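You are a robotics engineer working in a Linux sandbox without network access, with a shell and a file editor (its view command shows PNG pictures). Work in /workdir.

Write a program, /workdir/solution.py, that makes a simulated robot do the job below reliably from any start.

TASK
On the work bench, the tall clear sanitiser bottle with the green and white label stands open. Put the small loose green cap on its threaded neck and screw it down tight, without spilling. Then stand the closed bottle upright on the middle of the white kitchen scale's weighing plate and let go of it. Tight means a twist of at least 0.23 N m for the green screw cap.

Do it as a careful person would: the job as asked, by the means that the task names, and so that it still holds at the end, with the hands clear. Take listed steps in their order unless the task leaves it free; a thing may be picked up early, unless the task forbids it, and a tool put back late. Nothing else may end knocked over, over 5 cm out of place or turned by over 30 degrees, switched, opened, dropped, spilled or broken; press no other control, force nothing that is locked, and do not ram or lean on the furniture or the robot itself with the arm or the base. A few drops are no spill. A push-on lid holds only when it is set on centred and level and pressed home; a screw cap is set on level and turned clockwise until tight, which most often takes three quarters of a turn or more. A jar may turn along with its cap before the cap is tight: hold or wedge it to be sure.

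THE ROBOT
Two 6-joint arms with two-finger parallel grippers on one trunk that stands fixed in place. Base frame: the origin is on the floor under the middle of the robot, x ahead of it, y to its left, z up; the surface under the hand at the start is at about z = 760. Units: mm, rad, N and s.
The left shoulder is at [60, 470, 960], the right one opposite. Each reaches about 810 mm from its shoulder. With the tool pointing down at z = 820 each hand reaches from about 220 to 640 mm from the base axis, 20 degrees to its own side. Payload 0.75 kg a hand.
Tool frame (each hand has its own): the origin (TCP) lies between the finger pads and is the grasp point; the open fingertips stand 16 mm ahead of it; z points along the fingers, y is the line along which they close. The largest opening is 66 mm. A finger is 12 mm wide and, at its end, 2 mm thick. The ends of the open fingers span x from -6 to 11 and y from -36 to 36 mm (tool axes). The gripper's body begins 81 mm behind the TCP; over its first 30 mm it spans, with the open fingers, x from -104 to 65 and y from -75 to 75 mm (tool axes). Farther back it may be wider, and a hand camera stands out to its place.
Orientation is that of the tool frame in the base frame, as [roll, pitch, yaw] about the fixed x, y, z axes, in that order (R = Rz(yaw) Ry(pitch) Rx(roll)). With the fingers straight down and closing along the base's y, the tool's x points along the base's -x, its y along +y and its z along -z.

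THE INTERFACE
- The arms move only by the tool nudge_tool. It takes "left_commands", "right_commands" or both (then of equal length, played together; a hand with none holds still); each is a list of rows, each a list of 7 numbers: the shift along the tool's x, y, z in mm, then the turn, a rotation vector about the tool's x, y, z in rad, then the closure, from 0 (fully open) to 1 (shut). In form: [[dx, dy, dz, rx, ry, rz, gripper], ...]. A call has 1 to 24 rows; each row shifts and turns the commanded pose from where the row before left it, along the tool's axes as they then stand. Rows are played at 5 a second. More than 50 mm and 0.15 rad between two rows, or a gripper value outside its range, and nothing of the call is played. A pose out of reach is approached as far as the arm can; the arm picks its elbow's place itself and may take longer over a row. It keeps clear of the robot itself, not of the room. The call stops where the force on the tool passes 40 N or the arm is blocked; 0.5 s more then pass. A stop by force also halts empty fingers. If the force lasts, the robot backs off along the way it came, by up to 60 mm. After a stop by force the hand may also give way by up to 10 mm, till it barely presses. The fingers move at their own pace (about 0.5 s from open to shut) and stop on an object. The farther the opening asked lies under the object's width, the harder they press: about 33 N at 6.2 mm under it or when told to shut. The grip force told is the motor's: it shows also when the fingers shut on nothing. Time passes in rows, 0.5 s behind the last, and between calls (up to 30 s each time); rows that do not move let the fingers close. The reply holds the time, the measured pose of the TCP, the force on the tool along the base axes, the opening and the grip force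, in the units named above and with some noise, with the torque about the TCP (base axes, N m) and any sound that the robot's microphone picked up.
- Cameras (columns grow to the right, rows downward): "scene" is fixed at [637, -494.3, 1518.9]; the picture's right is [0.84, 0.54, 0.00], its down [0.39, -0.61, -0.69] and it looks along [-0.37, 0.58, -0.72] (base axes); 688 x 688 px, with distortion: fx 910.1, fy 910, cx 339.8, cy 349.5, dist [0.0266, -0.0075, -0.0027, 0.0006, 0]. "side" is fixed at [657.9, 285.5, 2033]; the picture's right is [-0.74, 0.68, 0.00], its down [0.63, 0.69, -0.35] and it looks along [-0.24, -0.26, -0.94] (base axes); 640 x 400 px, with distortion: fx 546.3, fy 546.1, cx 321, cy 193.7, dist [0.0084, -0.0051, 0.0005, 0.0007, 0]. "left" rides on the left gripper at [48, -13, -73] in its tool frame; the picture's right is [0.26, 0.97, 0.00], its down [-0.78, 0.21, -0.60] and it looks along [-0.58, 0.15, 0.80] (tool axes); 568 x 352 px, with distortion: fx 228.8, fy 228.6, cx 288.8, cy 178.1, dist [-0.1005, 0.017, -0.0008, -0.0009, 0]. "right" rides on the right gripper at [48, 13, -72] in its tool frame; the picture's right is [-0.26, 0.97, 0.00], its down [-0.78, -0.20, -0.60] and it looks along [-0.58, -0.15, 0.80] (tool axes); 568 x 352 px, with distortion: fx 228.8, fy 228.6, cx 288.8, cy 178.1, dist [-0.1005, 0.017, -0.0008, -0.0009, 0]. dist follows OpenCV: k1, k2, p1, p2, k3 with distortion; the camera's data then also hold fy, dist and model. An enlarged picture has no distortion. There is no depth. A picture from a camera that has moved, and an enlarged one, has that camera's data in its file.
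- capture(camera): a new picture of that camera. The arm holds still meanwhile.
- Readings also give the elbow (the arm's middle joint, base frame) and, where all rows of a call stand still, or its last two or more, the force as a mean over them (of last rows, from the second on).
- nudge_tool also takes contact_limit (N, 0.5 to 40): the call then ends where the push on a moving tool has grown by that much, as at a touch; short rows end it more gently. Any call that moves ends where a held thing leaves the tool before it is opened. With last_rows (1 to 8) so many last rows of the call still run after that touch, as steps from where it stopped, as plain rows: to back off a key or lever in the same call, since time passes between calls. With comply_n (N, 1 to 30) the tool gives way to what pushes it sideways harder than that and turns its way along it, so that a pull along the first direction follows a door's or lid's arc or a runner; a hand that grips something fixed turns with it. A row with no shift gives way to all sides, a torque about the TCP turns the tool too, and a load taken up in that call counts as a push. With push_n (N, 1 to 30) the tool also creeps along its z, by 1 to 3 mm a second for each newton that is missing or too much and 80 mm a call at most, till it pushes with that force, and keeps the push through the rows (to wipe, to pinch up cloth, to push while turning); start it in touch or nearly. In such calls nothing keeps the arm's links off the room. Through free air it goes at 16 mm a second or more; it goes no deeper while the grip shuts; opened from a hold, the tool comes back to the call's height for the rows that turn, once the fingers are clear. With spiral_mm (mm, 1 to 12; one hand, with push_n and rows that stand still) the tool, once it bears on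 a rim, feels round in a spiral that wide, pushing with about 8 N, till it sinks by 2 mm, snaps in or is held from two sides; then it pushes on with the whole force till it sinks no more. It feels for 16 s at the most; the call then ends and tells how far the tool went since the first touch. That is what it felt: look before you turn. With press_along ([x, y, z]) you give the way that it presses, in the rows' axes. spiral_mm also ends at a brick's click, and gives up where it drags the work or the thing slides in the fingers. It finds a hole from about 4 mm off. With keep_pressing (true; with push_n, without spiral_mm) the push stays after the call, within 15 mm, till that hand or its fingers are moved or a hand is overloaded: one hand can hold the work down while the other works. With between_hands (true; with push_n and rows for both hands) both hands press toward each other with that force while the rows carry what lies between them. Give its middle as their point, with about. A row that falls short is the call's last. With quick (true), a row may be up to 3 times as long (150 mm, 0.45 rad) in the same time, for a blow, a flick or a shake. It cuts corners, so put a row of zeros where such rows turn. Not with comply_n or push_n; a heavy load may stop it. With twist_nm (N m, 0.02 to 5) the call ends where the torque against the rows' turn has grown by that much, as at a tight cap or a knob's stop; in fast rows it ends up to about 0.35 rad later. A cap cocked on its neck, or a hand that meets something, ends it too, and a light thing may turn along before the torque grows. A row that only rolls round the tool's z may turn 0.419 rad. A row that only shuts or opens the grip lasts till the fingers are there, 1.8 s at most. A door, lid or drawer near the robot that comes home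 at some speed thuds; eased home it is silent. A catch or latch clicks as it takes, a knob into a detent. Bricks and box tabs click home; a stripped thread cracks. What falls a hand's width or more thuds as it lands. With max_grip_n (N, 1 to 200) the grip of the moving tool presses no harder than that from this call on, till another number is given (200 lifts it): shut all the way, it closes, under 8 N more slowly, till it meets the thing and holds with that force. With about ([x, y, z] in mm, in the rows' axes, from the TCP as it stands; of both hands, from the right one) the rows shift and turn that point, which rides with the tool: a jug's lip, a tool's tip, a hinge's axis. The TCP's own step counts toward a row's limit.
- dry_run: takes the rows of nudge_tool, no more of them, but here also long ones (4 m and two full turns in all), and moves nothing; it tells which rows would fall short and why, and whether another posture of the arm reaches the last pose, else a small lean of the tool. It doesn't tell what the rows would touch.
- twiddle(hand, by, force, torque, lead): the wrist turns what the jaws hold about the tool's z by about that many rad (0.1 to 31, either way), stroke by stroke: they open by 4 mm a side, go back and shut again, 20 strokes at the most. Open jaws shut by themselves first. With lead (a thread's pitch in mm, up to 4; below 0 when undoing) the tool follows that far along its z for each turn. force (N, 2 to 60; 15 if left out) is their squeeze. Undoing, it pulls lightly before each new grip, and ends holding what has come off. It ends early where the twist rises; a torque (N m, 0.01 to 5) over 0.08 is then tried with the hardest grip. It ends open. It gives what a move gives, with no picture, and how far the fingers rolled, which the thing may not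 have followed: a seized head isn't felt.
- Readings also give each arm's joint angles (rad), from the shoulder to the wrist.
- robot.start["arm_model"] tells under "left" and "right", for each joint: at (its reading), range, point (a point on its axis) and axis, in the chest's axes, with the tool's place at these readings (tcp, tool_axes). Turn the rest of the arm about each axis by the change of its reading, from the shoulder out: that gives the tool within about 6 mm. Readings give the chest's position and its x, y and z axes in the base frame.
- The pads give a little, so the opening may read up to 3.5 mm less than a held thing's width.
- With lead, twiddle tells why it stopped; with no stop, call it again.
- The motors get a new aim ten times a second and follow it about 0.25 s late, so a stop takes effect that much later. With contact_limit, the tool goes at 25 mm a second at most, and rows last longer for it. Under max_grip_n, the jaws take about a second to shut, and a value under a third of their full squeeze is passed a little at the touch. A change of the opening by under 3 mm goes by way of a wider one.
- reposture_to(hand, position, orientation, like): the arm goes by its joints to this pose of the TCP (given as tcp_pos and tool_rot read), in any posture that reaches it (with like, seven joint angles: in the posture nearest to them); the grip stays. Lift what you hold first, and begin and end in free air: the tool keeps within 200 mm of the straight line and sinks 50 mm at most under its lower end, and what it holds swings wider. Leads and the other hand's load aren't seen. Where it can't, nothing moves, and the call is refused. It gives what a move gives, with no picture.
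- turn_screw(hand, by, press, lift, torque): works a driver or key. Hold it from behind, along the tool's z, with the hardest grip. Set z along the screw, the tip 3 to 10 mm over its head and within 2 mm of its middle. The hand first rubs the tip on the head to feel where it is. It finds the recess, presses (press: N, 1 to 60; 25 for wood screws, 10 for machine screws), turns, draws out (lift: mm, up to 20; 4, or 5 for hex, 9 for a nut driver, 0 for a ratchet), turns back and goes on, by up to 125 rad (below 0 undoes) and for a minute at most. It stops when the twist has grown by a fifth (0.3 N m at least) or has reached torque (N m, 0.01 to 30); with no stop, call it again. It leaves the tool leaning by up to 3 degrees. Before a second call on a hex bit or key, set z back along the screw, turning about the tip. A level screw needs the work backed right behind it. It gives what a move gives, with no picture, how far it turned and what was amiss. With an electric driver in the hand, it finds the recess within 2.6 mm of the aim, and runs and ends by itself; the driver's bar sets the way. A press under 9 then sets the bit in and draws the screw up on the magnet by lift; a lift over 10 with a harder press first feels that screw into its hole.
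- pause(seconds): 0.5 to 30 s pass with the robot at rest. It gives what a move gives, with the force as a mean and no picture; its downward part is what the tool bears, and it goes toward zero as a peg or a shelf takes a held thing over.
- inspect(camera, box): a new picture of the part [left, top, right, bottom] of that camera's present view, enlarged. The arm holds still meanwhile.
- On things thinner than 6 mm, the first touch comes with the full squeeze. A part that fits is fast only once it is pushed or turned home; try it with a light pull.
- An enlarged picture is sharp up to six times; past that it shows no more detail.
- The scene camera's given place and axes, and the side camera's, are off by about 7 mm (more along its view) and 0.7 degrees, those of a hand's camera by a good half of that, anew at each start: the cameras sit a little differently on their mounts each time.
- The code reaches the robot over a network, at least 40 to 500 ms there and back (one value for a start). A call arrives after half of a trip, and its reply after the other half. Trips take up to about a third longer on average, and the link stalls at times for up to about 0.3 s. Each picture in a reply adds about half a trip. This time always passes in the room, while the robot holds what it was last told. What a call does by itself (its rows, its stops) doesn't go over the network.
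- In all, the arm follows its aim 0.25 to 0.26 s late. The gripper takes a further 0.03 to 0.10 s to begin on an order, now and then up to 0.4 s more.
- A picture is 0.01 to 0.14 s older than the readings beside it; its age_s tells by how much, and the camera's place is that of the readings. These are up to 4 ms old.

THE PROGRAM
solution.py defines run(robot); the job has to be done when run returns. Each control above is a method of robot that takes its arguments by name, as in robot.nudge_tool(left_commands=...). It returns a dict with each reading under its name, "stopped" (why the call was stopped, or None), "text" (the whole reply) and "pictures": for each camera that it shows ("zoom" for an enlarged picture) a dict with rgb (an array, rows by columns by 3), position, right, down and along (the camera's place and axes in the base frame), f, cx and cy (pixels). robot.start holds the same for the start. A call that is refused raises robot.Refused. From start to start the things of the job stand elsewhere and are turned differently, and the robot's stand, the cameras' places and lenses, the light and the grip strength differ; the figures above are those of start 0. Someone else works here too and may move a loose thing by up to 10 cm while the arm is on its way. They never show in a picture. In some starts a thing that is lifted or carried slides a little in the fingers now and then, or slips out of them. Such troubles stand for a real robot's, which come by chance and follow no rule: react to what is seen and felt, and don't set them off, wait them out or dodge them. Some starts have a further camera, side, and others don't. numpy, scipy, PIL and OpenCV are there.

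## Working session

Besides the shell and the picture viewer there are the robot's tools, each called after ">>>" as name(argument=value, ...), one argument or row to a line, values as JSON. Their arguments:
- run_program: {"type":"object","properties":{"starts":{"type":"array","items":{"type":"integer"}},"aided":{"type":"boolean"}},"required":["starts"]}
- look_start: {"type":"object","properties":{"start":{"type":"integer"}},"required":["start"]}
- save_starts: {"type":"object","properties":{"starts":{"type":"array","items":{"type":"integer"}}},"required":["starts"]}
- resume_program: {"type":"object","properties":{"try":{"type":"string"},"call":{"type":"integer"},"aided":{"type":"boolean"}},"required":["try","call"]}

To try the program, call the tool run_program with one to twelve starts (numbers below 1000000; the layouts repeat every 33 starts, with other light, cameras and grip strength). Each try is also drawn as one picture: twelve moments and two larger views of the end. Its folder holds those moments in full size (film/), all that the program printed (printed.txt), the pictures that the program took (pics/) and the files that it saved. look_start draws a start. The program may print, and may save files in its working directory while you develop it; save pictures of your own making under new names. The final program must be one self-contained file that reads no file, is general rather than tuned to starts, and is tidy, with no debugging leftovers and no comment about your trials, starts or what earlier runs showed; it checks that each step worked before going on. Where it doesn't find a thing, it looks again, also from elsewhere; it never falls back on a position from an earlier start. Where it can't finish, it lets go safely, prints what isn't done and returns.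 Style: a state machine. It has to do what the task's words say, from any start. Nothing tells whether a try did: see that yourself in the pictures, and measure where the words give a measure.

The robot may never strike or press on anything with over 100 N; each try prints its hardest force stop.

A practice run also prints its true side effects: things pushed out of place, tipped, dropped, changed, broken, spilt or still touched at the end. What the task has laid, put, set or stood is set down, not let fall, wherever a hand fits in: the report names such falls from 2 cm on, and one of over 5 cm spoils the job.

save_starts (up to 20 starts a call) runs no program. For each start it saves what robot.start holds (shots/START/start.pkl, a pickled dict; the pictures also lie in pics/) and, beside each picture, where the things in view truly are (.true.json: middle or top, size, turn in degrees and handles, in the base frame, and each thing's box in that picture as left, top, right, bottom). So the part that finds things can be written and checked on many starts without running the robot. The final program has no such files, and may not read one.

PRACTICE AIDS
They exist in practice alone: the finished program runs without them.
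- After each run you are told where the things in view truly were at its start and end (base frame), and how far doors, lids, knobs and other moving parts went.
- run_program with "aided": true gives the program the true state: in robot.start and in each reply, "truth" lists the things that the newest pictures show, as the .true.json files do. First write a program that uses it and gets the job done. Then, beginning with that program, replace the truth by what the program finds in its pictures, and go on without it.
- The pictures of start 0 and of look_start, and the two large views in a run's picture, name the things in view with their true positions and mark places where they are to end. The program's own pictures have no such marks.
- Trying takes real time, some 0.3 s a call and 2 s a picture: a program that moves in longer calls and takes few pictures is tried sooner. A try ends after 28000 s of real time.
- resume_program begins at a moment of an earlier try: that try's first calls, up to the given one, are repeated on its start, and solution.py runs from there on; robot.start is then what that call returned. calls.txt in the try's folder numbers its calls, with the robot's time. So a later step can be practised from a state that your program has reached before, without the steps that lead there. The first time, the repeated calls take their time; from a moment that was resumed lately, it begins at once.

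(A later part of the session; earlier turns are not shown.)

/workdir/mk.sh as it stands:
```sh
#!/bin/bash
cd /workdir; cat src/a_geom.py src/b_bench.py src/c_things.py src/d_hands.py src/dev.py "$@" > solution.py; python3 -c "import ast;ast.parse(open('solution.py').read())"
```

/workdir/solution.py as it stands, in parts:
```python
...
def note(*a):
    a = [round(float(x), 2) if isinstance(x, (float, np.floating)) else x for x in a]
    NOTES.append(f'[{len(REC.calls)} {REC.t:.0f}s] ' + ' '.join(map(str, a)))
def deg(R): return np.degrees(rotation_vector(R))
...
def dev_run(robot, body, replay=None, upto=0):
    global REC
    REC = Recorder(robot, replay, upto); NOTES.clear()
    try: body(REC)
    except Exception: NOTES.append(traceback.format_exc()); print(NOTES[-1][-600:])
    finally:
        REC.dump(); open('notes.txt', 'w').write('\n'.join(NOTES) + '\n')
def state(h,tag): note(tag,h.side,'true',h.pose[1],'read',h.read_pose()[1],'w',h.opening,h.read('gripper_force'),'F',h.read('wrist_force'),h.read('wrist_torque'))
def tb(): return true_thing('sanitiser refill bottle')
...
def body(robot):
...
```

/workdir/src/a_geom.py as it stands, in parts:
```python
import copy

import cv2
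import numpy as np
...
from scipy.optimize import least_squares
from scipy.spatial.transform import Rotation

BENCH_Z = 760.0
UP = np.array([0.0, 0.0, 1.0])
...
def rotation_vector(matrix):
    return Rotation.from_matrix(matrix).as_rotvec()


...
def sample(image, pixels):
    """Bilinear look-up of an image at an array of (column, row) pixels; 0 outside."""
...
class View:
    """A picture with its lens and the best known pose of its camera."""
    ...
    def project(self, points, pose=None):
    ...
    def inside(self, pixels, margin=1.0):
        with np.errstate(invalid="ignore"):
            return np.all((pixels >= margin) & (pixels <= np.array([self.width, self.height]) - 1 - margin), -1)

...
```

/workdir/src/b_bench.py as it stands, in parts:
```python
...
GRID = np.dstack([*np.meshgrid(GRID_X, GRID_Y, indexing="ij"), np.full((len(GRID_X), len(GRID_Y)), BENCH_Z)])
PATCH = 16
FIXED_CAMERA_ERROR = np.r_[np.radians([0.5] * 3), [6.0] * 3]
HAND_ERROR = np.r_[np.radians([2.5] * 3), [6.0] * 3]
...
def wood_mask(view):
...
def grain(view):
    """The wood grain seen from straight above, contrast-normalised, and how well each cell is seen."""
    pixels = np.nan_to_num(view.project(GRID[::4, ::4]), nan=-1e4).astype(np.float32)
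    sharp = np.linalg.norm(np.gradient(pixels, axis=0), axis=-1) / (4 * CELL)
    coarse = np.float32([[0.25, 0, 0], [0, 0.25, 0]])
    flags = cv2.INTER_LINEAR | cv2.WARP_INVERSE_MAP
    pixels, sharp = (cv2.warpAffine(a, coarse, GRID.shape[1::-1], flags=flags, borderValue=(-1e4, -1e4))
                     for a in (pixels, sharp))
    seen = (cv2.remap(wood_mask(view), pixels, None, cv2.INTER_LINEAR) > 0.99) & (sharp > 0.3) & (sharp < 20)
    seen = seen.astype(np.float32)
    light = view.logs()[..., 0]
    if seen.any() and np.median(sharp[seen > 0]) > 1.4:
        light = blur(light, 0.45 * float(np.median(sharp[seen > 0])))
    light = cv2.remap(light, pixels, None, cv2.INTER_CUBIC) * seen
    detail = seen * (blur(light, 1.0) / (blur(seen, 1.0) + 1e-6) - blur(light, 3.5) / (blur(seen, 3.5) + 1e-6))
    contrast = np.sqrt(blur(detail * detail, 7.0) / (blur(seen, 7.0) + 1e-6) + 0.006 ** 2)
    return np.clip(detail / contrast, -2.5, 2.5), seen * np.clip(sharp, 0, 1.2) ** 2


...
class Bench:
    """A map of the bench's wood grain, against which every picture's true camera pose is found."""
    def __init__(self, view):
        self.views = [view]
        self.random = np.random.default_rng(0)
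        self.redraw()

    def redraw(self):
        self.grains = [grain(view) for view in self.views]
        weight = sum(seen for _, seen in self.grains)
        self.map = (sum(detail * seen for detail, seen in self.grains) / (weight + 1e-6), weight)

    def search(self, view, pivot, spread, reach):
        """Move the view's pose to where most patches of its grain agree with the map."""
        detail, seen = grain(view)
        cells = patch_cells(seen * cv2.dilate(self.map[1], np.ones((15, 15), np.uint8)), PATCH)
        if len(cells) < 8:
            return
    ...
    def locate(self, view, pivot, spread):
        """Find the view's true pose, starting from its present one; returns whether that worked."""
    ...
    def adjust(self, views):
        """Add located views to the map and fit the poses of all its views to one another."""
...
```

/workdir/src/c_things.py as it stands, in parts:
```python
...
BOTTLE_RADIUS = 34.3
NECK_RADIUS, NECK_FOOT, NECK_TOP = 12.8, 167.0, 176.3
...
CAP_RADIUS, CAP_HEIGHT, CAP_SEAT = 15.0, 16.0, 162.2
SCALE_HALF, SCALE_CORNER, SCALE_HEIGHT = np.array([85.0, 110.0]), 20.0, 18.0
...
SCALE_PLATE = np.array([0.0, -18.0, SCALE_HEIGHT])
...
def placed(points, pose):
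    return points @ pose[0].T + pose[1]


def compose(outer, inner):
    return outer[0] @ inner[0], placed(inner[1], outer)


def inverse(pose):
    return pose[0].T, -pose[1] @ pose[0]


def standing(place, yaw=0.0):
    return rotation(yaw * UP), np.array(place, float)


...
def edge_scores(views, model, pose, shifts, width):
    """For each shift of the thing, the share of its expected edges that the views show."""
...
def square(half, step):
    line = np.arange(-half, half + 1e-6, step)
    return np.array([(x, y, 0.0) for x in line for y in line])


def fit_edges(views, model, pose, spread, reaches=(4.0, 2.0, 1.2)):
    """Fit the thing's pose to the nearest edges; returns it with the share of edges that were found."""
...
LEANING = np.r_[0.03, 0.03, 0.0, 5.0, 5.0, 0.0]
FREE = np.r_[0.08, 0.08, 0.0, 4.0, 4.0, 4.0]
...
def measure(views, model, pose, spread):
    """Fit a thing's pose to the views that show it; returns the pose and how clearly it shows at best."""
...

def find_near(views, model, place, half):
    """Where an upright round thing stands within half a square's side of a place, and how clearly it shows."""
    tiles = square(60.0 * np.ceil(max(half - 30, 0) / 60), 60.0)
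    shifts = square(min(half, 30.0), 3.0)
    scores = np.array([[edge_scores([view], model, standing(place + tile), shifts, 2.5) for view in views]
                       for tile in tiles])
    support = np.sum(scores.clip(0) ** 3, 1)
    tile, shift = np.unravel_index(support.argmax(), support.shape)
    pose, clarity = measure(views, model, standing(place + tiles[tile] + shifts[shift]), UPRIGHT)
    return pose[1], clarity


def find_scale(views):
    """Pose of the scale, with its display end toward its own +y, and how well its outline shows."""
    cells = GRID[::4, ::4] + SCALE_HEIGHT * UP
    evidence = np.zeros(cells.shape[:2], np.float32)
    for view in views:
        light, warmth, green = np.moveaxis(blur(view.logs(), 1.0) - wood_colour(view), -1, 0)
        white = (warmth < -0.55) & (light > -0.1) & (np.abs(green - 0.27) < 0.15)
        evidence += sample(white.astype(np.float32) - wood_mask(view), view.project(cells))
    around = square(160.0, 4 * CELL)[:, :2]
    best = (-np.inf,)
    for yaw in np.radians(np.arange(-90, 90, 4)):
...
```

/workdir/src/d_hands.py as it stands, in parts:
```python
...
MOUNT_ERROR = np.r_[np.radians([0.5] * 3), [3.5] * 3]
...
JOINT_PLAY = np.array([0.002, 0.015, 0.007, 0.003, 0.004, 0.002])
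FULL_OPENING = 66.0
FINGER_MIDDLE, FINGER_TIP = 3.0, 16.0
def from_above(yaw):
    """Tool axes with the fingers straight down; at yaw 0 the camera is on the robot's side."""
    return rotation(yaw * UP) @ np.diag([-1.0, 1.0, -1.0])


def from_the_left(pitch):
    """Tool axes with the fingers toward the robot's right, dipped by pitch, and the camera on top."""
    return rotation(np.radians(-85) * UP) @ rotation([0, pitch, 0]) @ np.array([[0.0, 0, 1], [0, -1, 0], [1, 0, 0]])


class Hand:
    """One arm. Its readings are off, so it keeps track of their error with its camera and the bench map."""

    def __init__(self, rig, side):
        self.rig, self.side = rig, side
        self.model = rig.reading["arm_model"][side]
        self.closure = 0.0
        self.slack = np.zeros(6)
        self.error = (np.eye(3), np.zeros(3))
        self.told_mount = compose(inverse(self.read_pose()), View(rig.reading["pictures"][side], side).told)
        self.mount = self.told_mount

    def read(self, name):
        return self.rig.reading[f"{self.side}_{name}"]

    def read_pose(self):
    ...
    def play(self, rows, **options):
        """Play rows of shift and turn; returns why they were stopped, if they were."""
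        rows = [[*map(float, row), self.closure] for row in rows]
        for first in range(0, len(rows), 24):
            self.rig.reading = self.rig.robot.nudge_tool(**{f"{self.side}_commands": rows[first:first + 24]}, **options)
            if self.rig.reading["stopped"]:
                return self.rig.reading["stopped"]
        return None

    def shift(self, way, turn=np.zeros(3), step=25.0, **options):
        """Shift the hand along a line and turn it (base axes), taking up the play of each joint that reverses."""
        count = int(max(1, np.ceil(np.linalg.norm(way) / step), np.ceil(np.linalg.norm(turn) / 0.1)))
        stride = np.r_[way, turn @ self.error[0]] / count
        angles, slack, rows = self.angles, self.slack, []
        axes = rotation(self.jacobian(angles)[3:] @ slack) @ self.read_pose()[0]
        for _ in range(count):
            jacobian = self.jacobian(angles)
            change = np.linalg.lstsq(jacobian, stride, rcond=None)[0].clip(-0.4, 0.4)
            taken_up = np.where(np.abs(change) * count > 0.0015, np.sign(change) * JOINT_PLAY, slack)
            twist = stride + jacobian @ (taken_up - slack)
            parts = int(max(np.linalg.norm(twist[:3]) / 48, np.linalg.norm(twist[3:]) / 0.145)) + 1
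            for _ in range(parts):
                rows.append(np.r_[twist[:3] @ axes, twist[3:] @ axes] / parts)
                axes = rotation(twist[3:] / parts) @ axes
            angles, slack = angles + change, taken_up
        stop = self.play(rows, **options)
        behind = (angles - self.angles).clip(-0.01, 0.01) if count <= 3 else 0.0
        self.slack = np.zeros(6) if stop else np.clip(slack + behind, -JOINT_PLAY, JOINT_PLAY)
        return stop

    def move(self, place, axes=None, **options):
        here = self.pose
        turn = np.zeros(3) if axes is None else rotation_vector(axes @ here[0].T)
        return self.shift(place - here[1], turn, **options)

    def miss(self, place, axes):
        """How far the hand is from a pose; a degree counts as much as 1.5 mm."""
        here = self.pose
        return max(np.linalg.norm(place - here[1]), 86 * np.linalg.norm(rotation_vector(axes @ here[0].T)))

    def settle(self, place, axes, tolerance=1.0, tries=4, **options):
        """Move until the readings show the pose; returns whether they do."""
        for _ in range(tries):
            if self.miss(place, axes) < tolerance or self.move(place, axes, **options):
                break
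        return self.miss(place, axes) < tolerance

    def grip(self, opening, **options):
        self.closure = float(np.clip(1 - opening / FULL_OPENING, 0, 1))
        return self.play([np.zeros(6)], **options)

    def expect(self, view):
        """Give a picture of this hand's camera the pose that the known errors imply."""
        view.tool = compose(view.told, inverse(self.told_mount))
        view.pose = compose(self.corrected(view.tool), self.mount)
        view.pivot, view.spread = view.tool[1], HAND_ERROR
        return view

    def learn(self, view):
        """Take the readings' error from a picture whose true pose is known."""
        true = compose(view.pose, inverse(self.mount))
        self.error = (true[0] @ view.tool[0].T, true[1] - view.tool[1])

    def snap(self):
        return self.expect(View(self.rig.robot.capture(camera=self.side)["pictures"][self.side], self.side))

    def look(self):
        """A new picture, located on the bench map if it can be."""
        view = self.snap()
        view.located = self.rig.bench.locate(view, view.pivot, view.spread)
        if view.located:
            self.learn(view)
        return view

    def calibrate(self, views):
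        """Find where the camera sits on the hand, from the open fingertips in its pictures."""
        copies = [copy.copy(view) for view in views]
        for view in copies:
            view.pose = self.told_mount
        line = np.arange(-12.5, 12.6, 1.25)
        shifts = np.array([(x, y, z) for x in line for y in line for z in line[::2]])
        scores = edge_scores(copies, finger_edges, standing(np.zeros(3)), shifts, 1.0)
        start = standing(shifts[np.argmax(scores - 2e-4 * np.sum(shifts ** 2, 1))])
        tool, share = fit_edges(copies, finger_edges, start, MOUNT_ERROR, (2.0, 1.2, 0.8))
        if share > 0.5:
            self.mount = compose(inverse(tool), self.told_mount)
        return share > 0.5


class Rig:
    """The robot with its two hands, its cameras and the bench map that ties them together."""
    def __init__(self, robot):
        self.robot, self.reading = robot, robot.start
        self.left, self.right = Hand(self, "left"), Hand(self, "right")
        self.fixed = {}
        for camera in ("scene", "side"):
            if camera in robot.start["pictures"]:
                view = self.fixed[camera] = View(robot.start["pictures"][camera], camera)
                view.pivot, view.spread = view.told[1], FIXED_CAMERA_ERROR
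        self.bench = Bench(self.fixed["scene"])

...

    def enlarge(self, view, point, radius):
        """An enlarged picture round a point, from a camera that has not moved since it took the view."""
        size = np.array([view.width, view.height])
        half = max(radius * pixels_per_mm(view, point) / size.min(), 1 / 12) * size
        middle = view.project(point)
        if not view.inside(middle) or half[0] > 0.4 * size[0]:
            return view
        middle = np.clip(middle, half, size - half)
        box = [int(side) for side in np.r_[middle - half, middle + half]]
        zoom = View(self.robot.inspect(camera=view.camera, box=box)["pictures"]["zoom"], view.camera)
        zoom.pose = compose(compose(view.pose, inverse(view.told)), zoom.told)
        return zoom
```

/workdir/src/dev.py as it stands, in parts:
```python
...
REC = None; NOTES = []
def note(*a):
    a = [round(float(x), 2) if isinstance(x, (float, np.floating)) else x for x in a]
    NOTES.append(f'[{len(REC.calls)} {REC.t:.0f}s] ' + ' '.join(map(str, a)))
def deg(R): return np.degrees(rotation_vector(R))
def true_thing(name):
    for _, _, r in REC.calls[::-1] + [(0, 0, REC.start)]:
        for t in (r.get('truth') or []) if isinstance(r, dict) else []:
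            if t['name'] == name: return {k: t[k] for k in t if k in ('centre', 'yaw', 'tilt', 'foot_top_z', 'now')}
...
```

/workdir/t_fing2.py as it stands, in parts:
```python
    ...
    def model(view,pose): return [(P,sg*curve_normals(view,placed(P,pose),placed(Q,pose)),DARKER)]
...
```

```bash
cd /workdir; python3 - <<'E'
import re
p='src/d_hands.py';s=open(p).read()
s=s.replace('''class Hand:
    """One arm.''','''class Trouble(Exception):
    """A step did not work."""


class Hand:
    """One arm.''')
s=s.replace('''        self.mount = self.told_mount

    def read(''','''        self.mount = self.told_mount
        self.calibrated = False
        self.shoulder = np.array(self.model["point"][1]) + rig.reading["chest position"]

    def read(''')
s=s.replace('''        """Play rows of shift and turn; returns why they were stopped, if they were."""
        rows = [[*map(float, row), self.closure] for row in rows]
        for first in range(0, len(rows), 24):
            self.rig.reading = self.rig.robot.nudge_tool(**{f"{self.side}_commands": rows[first:first + 24]}, **options)
            if self.rig.reading["stopped"]:
                return self.rig.reading["stopped"]
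        return None
''','''        """Play rows of shift and turn. A stop is a trouble, except as the end of feeling in a spiral."""
        rows = [[*map(float, row), self.closure] for row in rows]
        for first in range(0, len(rows), 24):
            self.rig.reading = self.rig.robot.nudge_tool(**{f"{self.side}_commands": rows[first:first + 24]}, **options)
            if self.rig.reading["stopped"]:
                self.slack = np.zeros(6)
                if "spiral_mm" not in options:
                    raise Trouble(self.rig.reading["stopped"])
''')
s=s.replace('''    def shift(self, way, turn=np.zeros(3), step=25.0, **options):''','''    def shift(self, way, turn=np.zeros(3), step=25.0):''')
s=s.replace('''        stop = self.play(rows, **options)
        behind = (angles - self.angles).clip(-0.01, 0.01) if count <= 3 else 0.0
        self.slack = np.zeros(6) if stop else np.clip(slack + behind, -JOINT_PLAY, JOINT_PLAY)
        return stop

    def move(self, place, axes=None, **options):
        here = self.pose
        turn = np.zeros(3) if axes is None else rotation_vector(axes @ here[0].T)
        return self.shift(place - here[1], turn, **options)
''','''        self.play(rows)
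        behind = (angles - self.angles).clip(-0.01, 0.01) if count <= 3 else 0.0
        self.slack = np.clip(slack + behind, -JOINT_PLAY, JOINT_PLAY)

    def move(self, place, axes, step=25.0):
        here = self.pose
        self.shift(place - here[1], rotation_vector(axes @ here[0].T), step)

    def rise_to(self, z):
        if self.pose[1][2] < z - 10:
            self.shift((z - self.pose[1][2]) * UP, step=15.0)
''')
s=s.replace('''    def settle(self, place, axes, tolerance=1.0, tries=4, **options):
        """Move until the readings show the pose; returns whether they do."""
        for _ in range(tries):
            if self.miss(place, axes) < tolerance or self.move(place, axes, **options):
                break
        return self.miss(place, axes) < tolerance

    def grip(self, opening, **options):
        self.closure = float(np.clip(1 - opening / FULL_OPENING, 0, 1))
        return self.play([np.zeros(6)], **options)
''','''    def settle(self, place, axes, tolerance, step=25.0, tries=4):
        """Move until the readings show the pose."""
        for _ in range(tries):
            if self.miss(place, axes) < tolerance:
                return
            self.move(place, axes, step)
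            note('      ', self.side, self.pose[1] - place, np.linalg.norm(deg(self.pose[0] @ axes.T)))  #DEV
        if self.miss(place, axes) > tolerance + 6:
            raise Trouble(f"the {self.side} hand does not get to its place")

    def grip(self, opening):
        self.closure = float(np.clip(1 - opening / FULL_OPENING, 0, 1))
        self.play([np.zeros(6)])

    def holds(self, width):
        return self.closure == 1 and abs(self.opening - width) < 4.5
''')
s=s.replace('''    def snap(self):
        return self.expect(View(self.rig.robot.capture(camera=self.side)["pictures"][self.side], self.side))

    def look(self):
        """A new picture, located on the bench map if it can be."""
        view = self.snap()
        view.located = self.rig.bench.locate(view, view.pivot, view.spread)
        if view.located:
            self.learn(view)
        return view

    def calibrate(self, views):
        """Find where the camera sits on the hand, from the open fingertips in its pictures."""
        copies = [copy.copy(view) for view in views]
        for view in copies:
            view.pose = self.told_mount
        line = np.arange(-12.5, 12.6, 1.25)
        shifts = np.array([(x, y, z) for x in line for y in line for z in line[::2]])
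        scores = edge_scores(copies, finger_edges, standing(np.zeros(3)), shifts, 1.0)
        start = standing(shifts[np.argmax(scores - 2e-4 * np.sum(shifts ** 2, 1))])
        tool, share = fit_edges(copies, finger_edges, start, MOUNT_ERROR, (2.0, 1.2, 0.8))
        if share > 0.5:
            self.mount = compose(inverse(tool), self.told_mount)
        return share > 0.5
''','''    def look(self, picture=None):
        """A new picture (or the given one), located on the bench map if it can be."""
        view = View(picture or self.rig.robot.capture(camera=self.side)["pictures"][self.side], self.side)
        if not self.calibrated and self.closure == 0:
            self.calibrate(view)
        view.located = self.rig.bench.locate(self.expect(view), view.pivot, view.spread)
        if view.located:
            self.learn(view)
            self.rig.bench.mark_bare(view)
        note('    look', self.side, view.located, view.support, view.overlap, deg(self.error[0]), self.error[1])  #DEV
        return view

    def look_at(self, point, radius):
        """A new picture and, if that shows more, an enlarged one round a point."""
        view = self.look()
        zoom = self.rig.enlarge(view, point, radius)
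        return [view, zoom] if zoom else [view]

    def calibrate(self, view):
        """Find where the camera sits on the hand, from the open fingertips in its picture."""
        view.pose = self.told_mount
        line = np.arange(-12.5, 12.6, 1.25)
        shifts = np.array([(x, y, z) for x in line for y in line for z in line[::2]])
        scores = edge_scores([view], finger_edges, standing(np.zeros(3)), shifts, 1.0)
        start = standing(shifts[np.argmax(scores - 2e-4 * np.sum(shifts ** 2, 1))])
        tool, share = fit_edges([view], finger_edges, start, MOUNT_ERROR, (2.0, 1.2, 0.8))
        if share > 0.5:
            self.mount, self.calibrated = compose(inverse(tool), self.told_mount), True
''')
a=s.index('        self.fixed = {}');b=s.index('    def enlarge(')
s=s[:a]+'''        self.scene = View(robot.start["pictures"]["scene"], "scene")
        self.scene.pivot, self.scene.spread = self.scene.told[1], FIXED_CAMERA_ERROR
        self.bench = Bench(self.scene)

    def watch(self):
        """A new picture of the scene camera."""
        view = View(self.robot.capture(camera="scene")["pictures"]["scene"], "scene")
        view.pose = self.scene.pose
        return view

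    def watch_at(self, point, radius):
        return self.enlarge(self.scene, point, radius) or self.watch()

'''+s[b:]
s=s.replace('''        """An enlarged picture round a point, from a camera that has not moved since it took the view."""''','''        """An enlarged picture round a point, if one fits, from a camera that has not moved since the view."""''')
s=s.replace('''half[0] > 0.4 * size[0]:
            return view''','''half[0] > 0.4 * size[0]:
            return None''')
open(p,'w').write(s)

p='src/b_bench.py';s=open(p).read()
s=s.replace('''PATCH = 16
''','''COARSE_GRID = GRID[::4, ::4]
PATCH = 16
''').replace('view.project(GRID[::4, ::4])','view.project(COARSE_GRID)')
s=s.replace('''        self.random = np.random.default_rng(0)
        self.redraw()
''','''        self.random = np.random.default_rng(0)
        self.bare = np.zeros(COARSE_GRID.shape[:2], bool)
        self.redraw()

    def mark_bare(self, view):
        self.bare |= sample(wood_mask(view), view.project(COARSE_GRID)) > 0.5

    def taken(self):
        """Points of the coarse grid where no picture has shown bare wood: things, or the air beside the bench."""
        taken = ~self.bare
        taken[0], taken[-1] = True, True
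        return COARSE_GRID[ndimage.binary_opening(taken, np.ones((3, 3)), border_value=1)]
''')
open(p,'w').write(s)

p='src/c_things.py';s=open(p).read()
s=s.replace('GRID[::4, ::4]','COARSE_GRID')
s=s.replace('''def find_near(''','''def find_loose(views, model, pose, half):
    """Pose of a thing that may have shifted any way by up to half, and how clearly it shows."""
    shifts = np.vstack([square(half, half / 4) + z * UP for z in np.linspace(-half, half, 9)])
    scores = sum(edge_scores([view], model, pose, shifts, half / 5).clip(0) ** 3 for view in views)
    return measure(views, model, (pose[0], pose[1] + shifts[scores.argmax()]), FREE)


def find_near(''')
open(p,'w').write(s)
p='src/a_geom.py';s=open(p).read()
s=s.replace('import copy\n\nimport cv2','from collections import Counter\n\nimport cv2').replace('from scipy.spatial.transform','from scipy.spatial import cKDTree\nfrom scipy.spatial.transform')
open(p,'w').write(s)
E
cat > src/e_job.py <<'E'


# ---------------------------------------------------------------- room to work

GRIPPER_LOW, GRIPPER_HIGH = np.array([-104.0, -75.0]), np.array([70.0, 75.0])
LEFT_HAND_DISCS = [(0.0, 38.0), (60.0, 60.0), (120.0, 80.0), (200.0, 80.0)]
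RIGHT_REACH = 505.0
PICK_YAWS = np.arange(-1.8, 3.1, 0.15)
ENOUGH_ROOM = 20.0


def box_gap(points, low, high):
    """Distance of flat points from a box; below zero inside."""
    beyond = np.maximum(low - points, points - high)
    return np.linalg.norm(beyond.clip(0), axis=-1) + beyond.max(-1).clip(max=0)


def scale_gap(points, scale):
    return box_gap(placed(points, inverse(scale))[..., :2], -SCALE_HALF, SCALE_HALF)


def flat_distance(points, place):
    return np.linalg.norm((points - place)[..., :2], axis=-1)


def gripper_gaps(cap, points):
    """For each yaw of the right hand at the cap, the distance of points from its body."""
    return np.array([box_gap(((points - cap) @ from_above(yaw))[..., :2], GRIPPER_LOW, GRIPPER_HIGH)
                     for yaw in PICK_YAWS])


def room_beside_bottle(cap, bottles):
    """For each yaw, the right hand's room at the cap beside a bottle that the left hand holds."""
    backward = -from_the_left(0.0)[:, 2]
    return np.min([gripper_gaps(cap, bottles + back * backward) - radius for back, radius in LEFT_HAND_DISCS], 0)


# ---------------------------------------------------------------- the job

BENCH_MIDDLE = np.array([420.0, -50.0, BENCH_Z])
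LOOKOUTS = np.array([[[330, -290, 1060], [380, 120, 1040]],
                     [[290, -120, 1080], [470, 270, 1060]],
                     [[430, -360, 1070], [300, 40, 1070]]], float)
LOOKOUT_PITCH, NECK_PITCH, SHOULDER_PITCH = 0.6, np.radians(10), np.radians(5)
NECK_GRIP, SHOULDER_GRIP, CAP_GRIP = 170.0, 143.0, 18.5
NECK_WIDTH, SHOULDER_WIDTH, CAP_WIDTH = 22.5, 60.5, 29.5
BOTTLE_CLARITY, CAP_CLARITY, SCALE_SHARE = 0.33, 0.55, 0.35
TRAVEL_Z = BENCH_Z + 240.0
STROKE = (0.8, -1.75)
TWIST_AIM, TWIST_ENOUGH, CAP_STIFFNESS = 0.36, 0.28, 1.3
MOST_VISITS = 7


def tilt(pose):
    return np.degrees(np.arccos(min(pose[0][2, 2], 1.0)))


class Job:
    """The state machine. Each state does one step, checks it and returns the next state."""

    def __init__(self, robot):
        self.rig = Rig(robot)
        self.left, self.right = self.rig.left, self.rig.right
        self.bottle = self.cap = self.scale = None
        self.bottle_in_hand = self.cap_in_hand = None
        self.capped = self.tight = self.weighed = False
        self.visits = Counter()

    def run(self):
        state = self.get_ready
        while state:
            self.visits[state] += 1
            if self.visits[state] > MOST_VISITS:
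                state = self.give_up
            note('==', state.__name__)  #DEV
            try:
                state = state()
            except (Trouble, self.rig.robot.Refused) as trouble:
                print(f"{state.__name__}: {trouble}")
                note('!!!!', trouble)  #DEV
                state = self.start_over

    # ---- seeing

    @property
    def bottle_model(self):
        return closed_bottle_edges if self.capped else open_bottle_edges

    def bottle_views(self):
        middle = placed(95 * UP, self.bottle)
        return [*self.left.look_at(middle, 110), self.rig.watch_at(middle, 115)]

    def find_bottle(self, views, place, half):
        """Look for the standing bottle round a place, on the bench or on the scale; returns whether it shows."""
        finds = [find_near(views, self.bottle_model, np.r_[place[:2], BENCH_Z + level], half)
                 for level in ((0.0, SCALE_HEIGHT) if self.tight else (0.0,))]
        if self.tight:
            finds = [(found, clarity) for found, clarity in finds
                     if (scale_gap(found, self.scale) < 0) == (found[2] > BENCH_Z + 1)]
        found, clarity = max(finds, key=lambda find: find[1], default=(None, 0.0))
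        note('  bottle', found, clarity, half)  #DEV
        if clarity > BOTTLE_CLARITY:
            self.bottle = standing(found)
        return clarity > BOTTLE_CLARITY

    def follow_bottle(self):
        """Look at the standing bottle again; returns how far it is from where it was."""
        before = self.bottle[1]
        views = self.bottle_views()
        if not (self.find_bottle(views, before, 18) or self.find_bottle([views[0], self.rig.watch()], before, 130)):
            raise Trouble("the bottle is not where it was")
        return flat_distance(self.bottle[1], before)

    def measure_held_bottle(self):
        self.bottle = compose(self.left.pose, self.bottle_in_hand)
        self.bottle, clarity = find_loose(self.bottle_views(), self.bottle_model, self.bottle, 8.0)
        note('  held bottle', self.bottle[1], deg(self.bottle[0]), clarity, 'was', compose(self.left.pose, self.bottle_in_hand)[1], self.left.opening)  #DEV
        if clarity < BOTTLE_CLARITY:
            raise Trouble("the bottle does not hang in the hand")
        self.bottle_in_hand = compose(inverse(self.left.pose), self.bottle)

    def follow_cap(self):
        """Look at the loose cap again; returns how far it is from where it was."""
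        views = self.right.look_at(self.cap + 8 * UP, 45)
        found, clarity = find_near(views, cap_edges, self.cap, 18)
        note('  cap', found, clarity)  #DEV
        if clarity < CAP_CLARITY:
            found, clarity = find_near([views[0], self.rig.watch()], cap_edges, self.cap, 130)
            note('  cap wide', found, clarity)  #DEV
        if clarity < CAP_CLARITY:
            raise Trouble("the cap is not where it was")
        before, self.cap = self.cap, found
        return flat_distance(found, before)

    def measure_held_cap(self):
        views = self.right.look_at(placed(self.cap_in_hand[1] * [1, 1, 0.5], self.right.pose), 30)
        cap, clarity = find_loose(views[-1:], cap_edges, compose(self.right.pose, self.cap_in_hand), 8.0)
        note('  held cap', compose(inverse(self.right.pose), cap)[1], cap[1], deg(cap[0]), clarity, self.right.opening)  #DEV
        if clarity < CAP_CLARITY or not self.right.holds(CAP_WIDTH):
            raise Trouble("the cap is not in the hand")
        self.cap_in_hand = compose(inverse(self.right.pose), cap)

    def measure_cap_on_neck(self, views):
        """The cap's pose on the bottle, and the height of its rim over the bottle's foot."""
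        cap, clarity = find_loose(views, cap_edges, compose(self.bottle, standing((CAP_SEAT + 4) * UP)), 8.0)
        note('  cap on neck', cap[1], deg(cap[0]), clarity, placed(cap[1], inverse(self.bottle)))  #DEV
        if clarity < CAP_CLARITY:
            raise Trouble("the cap does not show on the neck")
        return cap, placed(cap[1], inverse(self.bottle))[2]

    def find_scale(self, views):
        """Look for the scale; returns whether it shows, and which way round."""
        pose, share, contrast = find_scale(views)
        note('  scale', placed(SCALE_PLATE, pose), deg(pose[0]), share, contrast)  #DEV
        if share < SCALE_SHARE or (contrast < 0.5 and self.scale is None):
            return False
        if contrast < 1.5 and self.scale is not None and pose[0][:, 1] @ self.scale[0][:, 1] < 0:
            pose = compose(pose, standing(np.zeros(3), np.pi))
        self.scale = pose
        return True

    def follow_scale(self, views):
        """Look at the scale again; returns how far it is from where it was."""
        before = self.scale[1]
        pose, share = fit_edges(views, scale_edges, self.scale, np.r_[0, 0, 0.05, 5, 5, 0], (6.0, 3.0))
        note('  scale again', placed(SCALE_PLATE, pose), deg(pose[0]), share)  #DEV
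        if share > SCALE_SHARE:
            self.scale = pose
        elif not self.find_scale(views):
            raise Trouble("the scale is not where it was")
        return flat_distance(self.scale[1], before)

    # ---- planning

    def clutter(self):
        """Points of the bench that things other than the job's stand on."""
        points = self.rig.bench.taken()
        return points[(flat_distance(points, self.bottle[1]) > BOTTLE_RADIUS + 20)
                      & (flat_distance(points, self.cap) > CAP_RADIUS + 20) & (scale_gap(points, self.scale) > 15)]

    def room_at_cap(self, bottles):
        """The right hand's room at the cap, by yaw and by place of the bottle."""
        among_clutter = gripper_gaps(self.cap, self.clutter()).min(1, initial=99.0)
        enough = min(ENOUGH_ROOM, among_clutter.max() - 5)
        return np.minimum(room_beside_bottle(self.cap, bottles), (among_clutter + ENOUGH_ROOM - enough)[:, None])

    def work_spot(self):
        """The nearest place for the bottle where the right hand gets both to its neck and to the cap."""
        here = self.bottle[1]
        spots = np.vstack([here, COARSE_GRID[::2, ::2].reshape(-1, 3)])
        wants = [RIGHT_REACH - flat_distance(spots, self.right.shoulder),
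                 cKDTree(self.clutter()).query(spots)[0] - BOTTLE_RADIUS - 25,
                 scale_gap(spots, self.scale) - BOTTLE_RADIUS - 15]
        if not self.capped:
            wants.append(self.room_at_cap(spots)[np.abs(PICK_YAWS) < 9].max(0) - ENOUGH_ROOM)
        lack = -np.min(wants, 0)
        if lack[0] < 0:
            return here
        return spots[np.argmin(flat_distance(spots, here) + 20 * (lack + 12).clip(0))]

    # ---- moves that several states share

    def beside(self, height, pitch, back=0.0):
        """Pose of the left hand with its pads on the bottle's axis at a height, or that far short of it."""
        axes = from_the_left(pitch)
        return self.bottle[1] + height * UP - axes @ [FINGER_MIDDLE, 0, 4 + back], axes

    @staticmethod
    def above(cap, yaw, lift=0.0):
        """Pose of the right hand with its fingertips round a level cap, or that far over it."""
        axes = from_above(yaw)
        return cap + (CAP_GRIP + lift) * UP - axes @ [FINGER_MIDDLE - 1, 0, 0], axes

    def bring_bottle(self, foot, tolerance, step):
        axes = from_the_left(NECK_PITCH)
        self.left.settle(foot - axes @ self.bottle_in_hand[1], axes, tolerance, step)
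        self.bottle = compose(self.left.pose, self.bottle_in_hand)

    def lift_bottle(self, z):
        width = CAP_WIDTH if self.capped else NECK_WIDTH
        self.left.grip(0)
        note('  gripped', self.left.opening, self.left.read('gripper_force'))  #DEV
        if not self.left.holds(width):
            raise Trouble("the fingers missed the bottle")
        self.bottle_in_hand = compose(inverse(self.left.pose), self.bottle)
        self.bring_bottle(np.r_[self.bottle[1][:2], z], 3.0, 8.0)
        self.measure_held_bottle()

    def set_bottle_down(self, foot):
        """Lower the bottle until it bears, then open the fingers."""
        axes = from_the_left(NECK_PITCH)
        aim = foot - axes @ self.bottle_in_hand[1]
        stalls = 0
        for _ in range(8):
            before = self.left.pose[1][2]
            self.left.move(np.r_[aim[:2], min(aim[2], before) - 3], axes, 5.0)
            z = self.left.pose[1][2]
            note('   down', self.left.pose[1] - aim)  #DEV
            stalls = stalls + 1 if before - z < 0.8 else 0
            if stalls >= (1 if z < aim[2] + 3 else 3):
                break
        self.left.play([np.r_[3.0 * UP @ self.left.pose[0], 0, 0, 0]])
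        self.bottle_in_hand, self.bottle = None, standing(foot)
        self.left.grip(FULL_OPENING)
        note('   open', self.left.pose[1] - aim)  #DEV

    def put_cap_back(self):
        self.right.rise_to(TRAVEL_Z)
        place, axes = self.cap_taken_from
        self.right.move(np.r_[place[:2], TRAVEL_Z], axes)
        place = place + (self.cap_in_hand[1][2] - CAP_GRIP) * UP
        self.right.settle(place + 20 * UP, axes, 4.0)
        self.right.settle(place, axes, 2.0, 8.0)

    def draw_right_back(self):
        if self.right.closure == 1:
            if self.right.holds(CAP_WIDTH) and self.cap_in_hand and not self.capped:
                self.put_cap_back()
            self.right.grip(45.0)
        self.cap_in_hand = None
        self.right.rise_to(TRAVEL_Z + 10)
        self.right.grip(FULL_OPENING)

    def draw_left_back(self):
        if self.bottle_in_hand and self.left.holds(CAP_WIDTH if self.capped else NECK_WIDTH):
            foot = compose(self.left.pose, self.bottle_in_hand)[1]
            gap = scale_gap(foot, self.scale)
            if abs(gap) < BOTTLE_RADIUS and self.tight:
                foot = placed(SCALE_PLATE, self.scale)
                self.bring_bottle(foot + 12 * UP, 4.0, 10.0)
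            self.set_bottle_down(np.r_[foot[:2], BENCH_Z + SCALE_HEIGHT * (scale_gap(foot, self.scale) < 0)])
        self.bottle_in_hand = None
        self.left.grip(FULL_OPENING)
        if self.left.pose[1][2] < TRAVEL_Z:
            self.left.rise_to(BENCH_Z + NECK_GRIP)
            self.left.shift(-80 * self.left.pose[0][:, 2], step=15.0)
            self.left.rise_to(TRAVEL_Z + 30)

    # ---- the states

    def get_ready(self):
        """Draw the bench map from the first pictures and turn the left hand sideways."""
        self.draw_map([hand.look(self.rig.reading["pictures"][hand.side]) for hand in (self.right, self.left)])
        self.right.move(LOOKOUTS[0, 0], from_above(0.0))
        self.left.move(LOOKOUTS[0, 1] + [20, 30, 20], from_the_left(np.pi / 2))
        return self.survey

    def draw_map(self, views):
        views = [view for view in views if view.located]
        if len(self.rig.bench.views) < 5:
            self.rig.bench.adjust(views)
            for view in views:
                getattr(self, view.camera).learn(view)
            self.rig.bench.mark_bare(self.rig.scene)
        return views

    def survey(self):
        """Find the bottle, the cap and the scale; each visit looks from other places."""
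        right_place, left_place = LOOKOUTS[(self.visits[self.survey] - 1) % len(LOOKOUTS)]
        self.right.settle(right_place, from_above(0.0), 30.0)
        self.left.settle(left_place, from_the_left(LOOKOUT_PITCH), 30.0)
        views = self.draw_map([self.right.look(), self.left.look()]) + [self.rig.watch()]
        if not self.find_scale(views + (self.rig.bench.views[:3] if self.scale is None else [])):
            raise Trouble("the scale does not show")
        if not self.find_bottle(views, placed(SCALE_PLATE, self.scale) * 0.5 + BENCH_MIDDLE * 0.5 if self.tight else BENCH_MIDDLE, 210):
            raise Trouble("the bottle does not show")
        if not self.capped:
            self.cap, clarity = find_near(views, cap_edges, BENCH_MIDDLE - [0, 90, 0], 270)
            note('  cap', self.cap, clarity)  #DEV
            if clarity < CAP_CLARITY:
                raise Trouble("the cap does not show")
        return self.reach_bottle

    def reach_bottle(self):
        """Bring the open left fingers round the bottle's neck, looking on the way."""
        near = self.left.miss(*self.beside(NECK_GRIP, NECK_PITCH)) < 45
        for back, tolerance, step in ((130.0, 6.0, 25.0), (45.0, 3.0, 20.0), (0.0, 1.5, 12.0))[2 * near:]:
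            self.left.settle(*self.beside(NECK_GRIP, NECK_PITCH, back), tolerance, step)
            if self.follow_bottle() > 12:
                if back < 100:
                    self.left.shift((back - 100) * self.left.pose[0][:, 2], step=15.0)
                return self.reach_bottle
        self.left.settle(*self.beside(NECK_GRIP, NECK_PITCH), 2.0, 8.0)
        return self.carry_bottle if self.tight else self.shift_bottle

    def shift_bottle(self):
        """Stand the bottle where both hands can work on it."""
        spot, start = self.work_spot(), self.bottle[1]
        note('  spot', spot)  #DEV
        if flat_distance(spot, start) > 1:
            way = np.linspace(start, spot, 30)
            in_the_way = min(flat_distance(way, self.cap).min() - CAP_RADIUS, scale_gap(way, self.scale).min())
            lift = 12.0 + SCALE_HEIGHT * (in_the_way < BOTTLE_RADIUS + 8)
            self.lift_bottle(BENCH_Z + lift)
            self.bring_bottle(spot + lift * UP, 4.0, 15.0)
            self.measure_held_bottle()
            self.set_bottle_down(spot)
            if self.follow_bottle() > 20:
                raise Trouble("the bottle does not stand where it was set")
        return self.hold_bottle

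    def hold_bottle(self):
        """Clamp the bottle at its shoulder, the widest part that the fingers span."""
        self.left.settle(*self.beside(SHOULDER_GRIP + 14, SHOULDER_PITCH), 2.0, 8.0)
        self.left.settle(*self.beside(SHOULDER_GRIP, SHOULDER_PITCH), 2.0, 6.0, 3)
        self.left.grip(0)
        self.bottle, clarity = measure(self.bottle_views(), self.bottle_model, self.bottle, LEANING)
        note('  hold', self.left.opening, self.left.pose[1], self.bottle[1], deg(self.bottle[0]), clarity)  #DEV
        if not self.left.holds(SHOULDER_WIDTH) or clarity < BOTTLE_CLARITY or tilt(self.bottle) > 4:
            raise Trouble("the bottle is not held upright")
        return self.screw_cap if self.capped else self.pick_cap

    def pick_cap(self):
        """Take the cap from above, with the hand turned to where it has room."""
        self.right.rise_to(TRAVEL_Z - 15)
        room = self.room_at_cap(self.bottle[1][None])[:, 0]
        best = np.argmax(np.minimum(room, ENOUGH_ROOM + 8) - 4 * np.abs(PICK_YAWS))
        yaw = PICK_YAWS[best]
        note('  yaw', yaw, room[best], room[::2].round().astype(int))  #DEV
        if room[best] < ENOUGH_ROOM / 2:
            raise Trouble("the bottle stands too near the cap")
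        for lift, tolerance, step in ((205.0, 12.0, 25.0), (90.0, 5.0, 25.0), (22.0, 2.5, 20.0), (0.0, 1.5, 8.0)):
            self.right.settle(*self.above(self.cap, yaw, lift), tolerance, step)
            if self.follow_cap() > 12:
                return self.pick_cap
        self.right.settle(*self.above(self.cap, yaw), 2.0, 8.0)
        self.cap_taken_from = self.above(self.cap, yaw)
        self.right.grip(0)
        self.cap_in_hand = compose(inverse(self.right.pose), standing(self.cap))
        if not self.right.holds(CAP_WIDTH):
            raise Trouble("the fingers missed the cap")
        self.right.shift(25 * UP, step=12.0)
        self.measure_held_cap()
        return self.set_cap_on

    def set_cap_on(self):
        """Bring the cap level over the neck and feel it down onto the thread."""
        def over_neck(lift):
            axes = from_above(0.0)
            return placed((NECK_TOP + lift) * UP, self.bottle) - axes @ self.cap_in_hand[1], axes

        self.right.rise_to(TRAVEL_Z)
        self.right.settle(*over_neck(45.0), 4.0)
        self.measure_held_cap()
        self.bottle, clarity = measure(self.bottle_views(), open_bottle_edges, self.bottle, LEANING)
        note('  neck', placed(NECK_TOP * UP, self.bottle), deg(self.bottle[0]), clarity)  #DEV
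        if clarity < BOTTLE_CLARITY:
            raise Trouble("the bottle does not show under the cap")
        self.right.settle(*over_neck(9.0), 2.0, 12.0)
        self.measure_held_cap()
        self.right.settle(*over_neck(8.0), 1.5, 8.0)
        self.right.play([np.zeros(6)] * 10, push_n=8, spiral_mm=4)
        note('  spiral', self.rig.reading.get('the right tool went since the first touch'))  #DEV
        self.measure_held_cap()
        cap = compose(self.right.pose, self.cap_in_hand)
        height = placed(cap[1], inverse(self.bottle))[2]
        note('  sunk to', height)  #DEV
        if height > NECK_TOP - 5 or tilt(cap) > 6:
            return self.set_cap_on
        self.capped = True
        return self.screw_cap

    def regrip_cap(self):
        """Open, turn the hand back and take the cap on the neck again, centred and level."""
        if self.right.closure == 1:
            self.right.grip(46.0)
            back = STROKE[0] - self.right_yaw()
            self.right.play([[0, 0, 0, 0, 0, -back / 8]] * 8)
        else:
            self.right.settle(*self.above(placed(CAP_SEAT * UP, self.bottle), STROKE[0], 55.0), 4.0)
        cap, _ = self.measure_cap_on_neck([self.right.look()])
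        self.right.settle(*self.above(cap[1], STROKE[0]), 1.8, 10.0, 3)
        self.right.grip(0)
        note('  regrip', self.right.opening, self.right.pose[1] - cap[1])  #DEV
        if not self.right.holds(CAP_WIDTH):
            raise Trouble("the fingers missed the cap on the neck")

    def right_yaw(self):
        away = -self.right.pose[0][:, 0]
        return np.arctan2(away[1], away[0])

    def screw_cap(self):
        """Turn the cap clockwise, stroke by stroke, until the twist shows that it is tight."""
        free, twist, turned, strained = [], 0.0, 0.0, 0.0
        while turned < 6 * np.pi and strained < 1.2:
            if self.right.closure < 1 or self.right_yaw() < STROKE[1] + 0.1:
                self.regrip_cap()
            step = float(np.clip((TWIST_AIM - twist) / CAP_STIFFNESS, 0.05, 0.28))
            self.right.play([[0, 0, 0, 0, 0, step]], about=[FINGER_MIDDLE - 1, 0, 0])
            reading = self.right.read("wrist_torque")[2]
            friction = np.clip(np.median(free), 0.0, 0.15) if len(free) > 2 else 0.1
            if reading - friction > TWIST_ENOUGH:
                self.right.play([np.zeros(6)] * 3)
                reading = (reading + self.right.read("wrist_torque")[2]) / 2
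            twist, turned = reading - friction, turned + step
            note('  turn', np.degrees(turned).round(), reading, twist, self.right.read('wrist_force'), self.right.opening, self.left.opening)  #DEV
            if twist < 0.12:
                free.append(reading)
            strained += step * (twist > TWIST_ENOUGH)
            if twist > TWIST_AIM or strained > 0.5:
                return self.check_cap
        raise Trouble("the cap does not get tight")

    def check_cap(self):
        """Take the right hand away and see that the cap sits level and right down."""
        self.draw_right_back()
        self.right.move(LOOKOUTS[0, 0], from_above(0.0))
        views = self.bottle_views()
        self.bottle, _ = measure(views, body_edges, self.bottle, LEANING)
        cap, height = self.measure_cap_on_neck([views[0], self.rig.watch_at(placed(NECK_GRIP * UP, self.bottle), 40)])
        if height > CAP_SEAT + 3 or tilt(compose(inverse(self.bottle), cap)) > 6:
            return self.give_up
        self.tight = True
        self.left.grip(FULL_OPENING)
        return self.reach_bottle

    def carry_bottle(self):
        """Carry the closed bottle by its cap to the middle of the weighing plate and set it down."""
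        self.follow_scale([self.rig.watch()])
        self.lift_bottle(BENCH_Z + SCALE_HEIGHT + 14)
        for _ in range(3):
            self.bring_bottle(placed(SCALE_PLATE + 14 * UP, self.scale), 3.0, 15.0)
            self.measure_held_bottle()
            if self.follow_scale([self.rig.watch(), self.left.look()]) < 12:
                break
        self.set_bottle_down(placed(SCALE_PLATE, self.scale))
        return self.check_place

    def check_place(self):
        """Draw the hand back and see that the bottle stands on the middle of the plate."""
        self.left.settle(*self.beside(NECK_GRIP + 5, NECK_PITCH, 120.0), 15.0, 12.0)
        self.follow_scale([self.rig.watch(), self.left.look()])
        self.follow_bottle()
        off = flat_distance(self.bottle[1], placed(SCALE_PLATE, self.scale))
        note('  off', off)  #DEV
        if off > 10:
            return self.reach_bottle
        print(f"Done: the closed bottle stands {off:.0f} mm from the middle of the weighing plate.")
        return None

    def start_over(self):
        """Set down whatever is held and draw both hands back, to look at the bench anew."""
        self.draw_right_back()
        self.draw_left_back()
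        return self.survey

    def give_up(self):
        """Let go safely and tell what is left."""
        for draw_back in (self.draw_right_back, self.draw_left_back):
            try:
                draw_back()
            except (Trouble, self.rig.robot.Refused) as trouble:
                print(f"give_up: {trouble}")
        steps = [("the cap is not on the bottle", self.capped), ("the cap is not tight", self.tight),
                 ("the bottle is not on the middle of the scale", False)]
        print("Not done: " + "; ".join(text for text, done in steps if not done) + ".")
        return None


def run(robot):
    return dev_run(robot, lambda robot: Job(robot).run())  #DEV
    Job(robot).run()
E
./mk.sh src/e_job.py; wc solution.py
```

```text
 1321  6849 62537 solution.py
```

```bash
cd /workdir; python3 - <<'E'
p='src/dev.py';s=open(p).read()
s=s.replace("""    NOTES.append(f'[{len(REC.calls)} {REC.t:.0f}s] ' + ' '.join(map(str, a)))""","""    if a[0] in ('==', '  held bottle', '  held cap', '  cap on neck', '  hold', '  neck') and true_thing('sanitiser refill bottle'):
        a += ['| T', *[list((true_thing(n) or {}).values()) for n in ('sanitiser refill bottle', 'green screw cap')]]
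    NOTES.append(f'[{len(REC.calls)} {REC.t:.0f}s] ' + ' '.join(map(str, a)))""")
open(p,'w').write(s)
E
./mk.sh src/e_job.py
```

```text
(no output)
```

>>> run_program(
  starts=[0],
  aided=true,
)

```text
start 0: the program ran to its end; ended at 250 s after 179 calls; force stops 1, the hardest at 46 N; side effects: refill gel/cap is still touched; picture: runs/010_start0/film.png
truly, at the start (base frame, mm): sanitiser refill bottle middle [385.0, -59.0, 848.0], turned -43.0 degrees; kitchen scale pan top [470.0, 112.0, 778.0], turned 180.0 degrees; kitchen scale middle [470.0, 130.0, 769.0], turned 180.0 degrees; kitchen scale tare button middle [415.0, 216.0, 779.0], slid to -0.0 (shut 0.0, open 2.0); pink spray button middle [570.0, -130.0, 871.0], slid to -0.0 (shut 0.0, open 5.0); clear spray cover middle [570.0, -130.0, 867.0], turned -170.0 degrees; pink spray top middle [570.0, -130.0, 813.0], turned -170.0 degrees; small pink-topped spray bottle middle [570.0, -130.0, 805.0], turned -170.0 degrees; green screw cap middle [430.0, -190.0, 768.0], turned 180.0 degrees; small orange pump middle [575.0, -215.0, 871.0], slid to -0.0 (shut 0.0, open 6.0); white spray button middle [570.0, -300.0, 871.0], slid to -0.0 (shut 0.0, open 5.0); clear spray cover middle [570.0, -300.0, 867.0], turned 165.0 degrees; orange pump top middle [570.0, -215.0, 812.0], turned 4.0 degrees; large white pump head middle [581.0, -440.0, 992.0], slid to -0.0 (shut 0.0, open 14.0); blue spray button middle [720.0, -10.0, 871.0], slid to -0.0 (shut 0.0, open 5.0); clear spray cover middle [720.0, -10.0, 867.0], turned 180.0 degrees
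truly, at the end (base frame, mm): sanitiser refill bottle middle [334.0, -75.0, 848.0], turned -39.0 degrees; kitchen scale pan top [470.0, 112.0, 778.0], turned 180.0 degrees; green screw cap middle [435.0, -193.0, 770.0], turned -174.0 degrees; small orange-topped lotion bottle middle [570.0, -215.0, 805.0], turned 4.0 degrees; small pink-topped spray bottle middle [570.0, -130.0, 805.0], turned -170.0 degrees; orange pump top middle [570.0, -215.0, 812.0], turned 4.0 degrees; pink spray top middle [570.0, -130.0, 813.0], turned -170.0 degrees; small orange pump middle [575.0, -215.0, 871.0], slid to -0.0 (shut 0.0, open 6.0); clear spray cover middle [570.0, -130.0, 867.0], turned -170.0 degrees; small white-topped spray bottle middle [570.0, -300.0, 805.0], turned 165.0 degrees; pink spray button middle [570.0, -130.0, 871.0], slid to -0.0 (shut 0.0, open 5.0); white spray top middle [570.0, -300.0, 813.0], turned 165.0 degrees; clear spray cover middle [570.0, -300.0, 867.0], turned 165.0 degrees; white spray button middle [570.0, -300.0, 871.0], slid to -0.0 (shut 0.0, open 5.0); white-lidded travel pot middle [700.0, -130.0, 777.0], turned 180.0 degrees; white pot lid middle [700.0, -130.0, 791.0], turned 180.0 degrees
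truly, parts that move: kitchen scale tare button slides from 0 (shut) to 2 (open) mm: -0 at the start, -0 to -0 on the way, -0 at the end; pink spray button slides from 0 (shut) to 5 (open) mm: -0 at the start, -0 to -0 on the way, -0 at the end; small orange pump slides from 0 (shut) to 6 (open) mm: -0 at the start, -0 to -0 on the way, -0 at the end; white spray button slides from 0 (shut) to 5 (open) mm: -0 at the start, -0 to -0 on the way, -0 at the end; large white pump head slides from 0 (shut) to 14 (open) mm: -0 at the start, -0 to -0 on the way, -0 at the end; blue spray button slides from 0 (shut) to 5 (open) mm: -0 at the start, -0 to -0 on the way, -0 at the end
give_up: stopped in row 1 (right hand): the force on the tool passed its limit at 46 N (the readings are from after the stop); the commanded pose is now the measured one
Not done: the cap is not on the bottle; the cap is not tight; the bottle is not on the middle of the scale.
```

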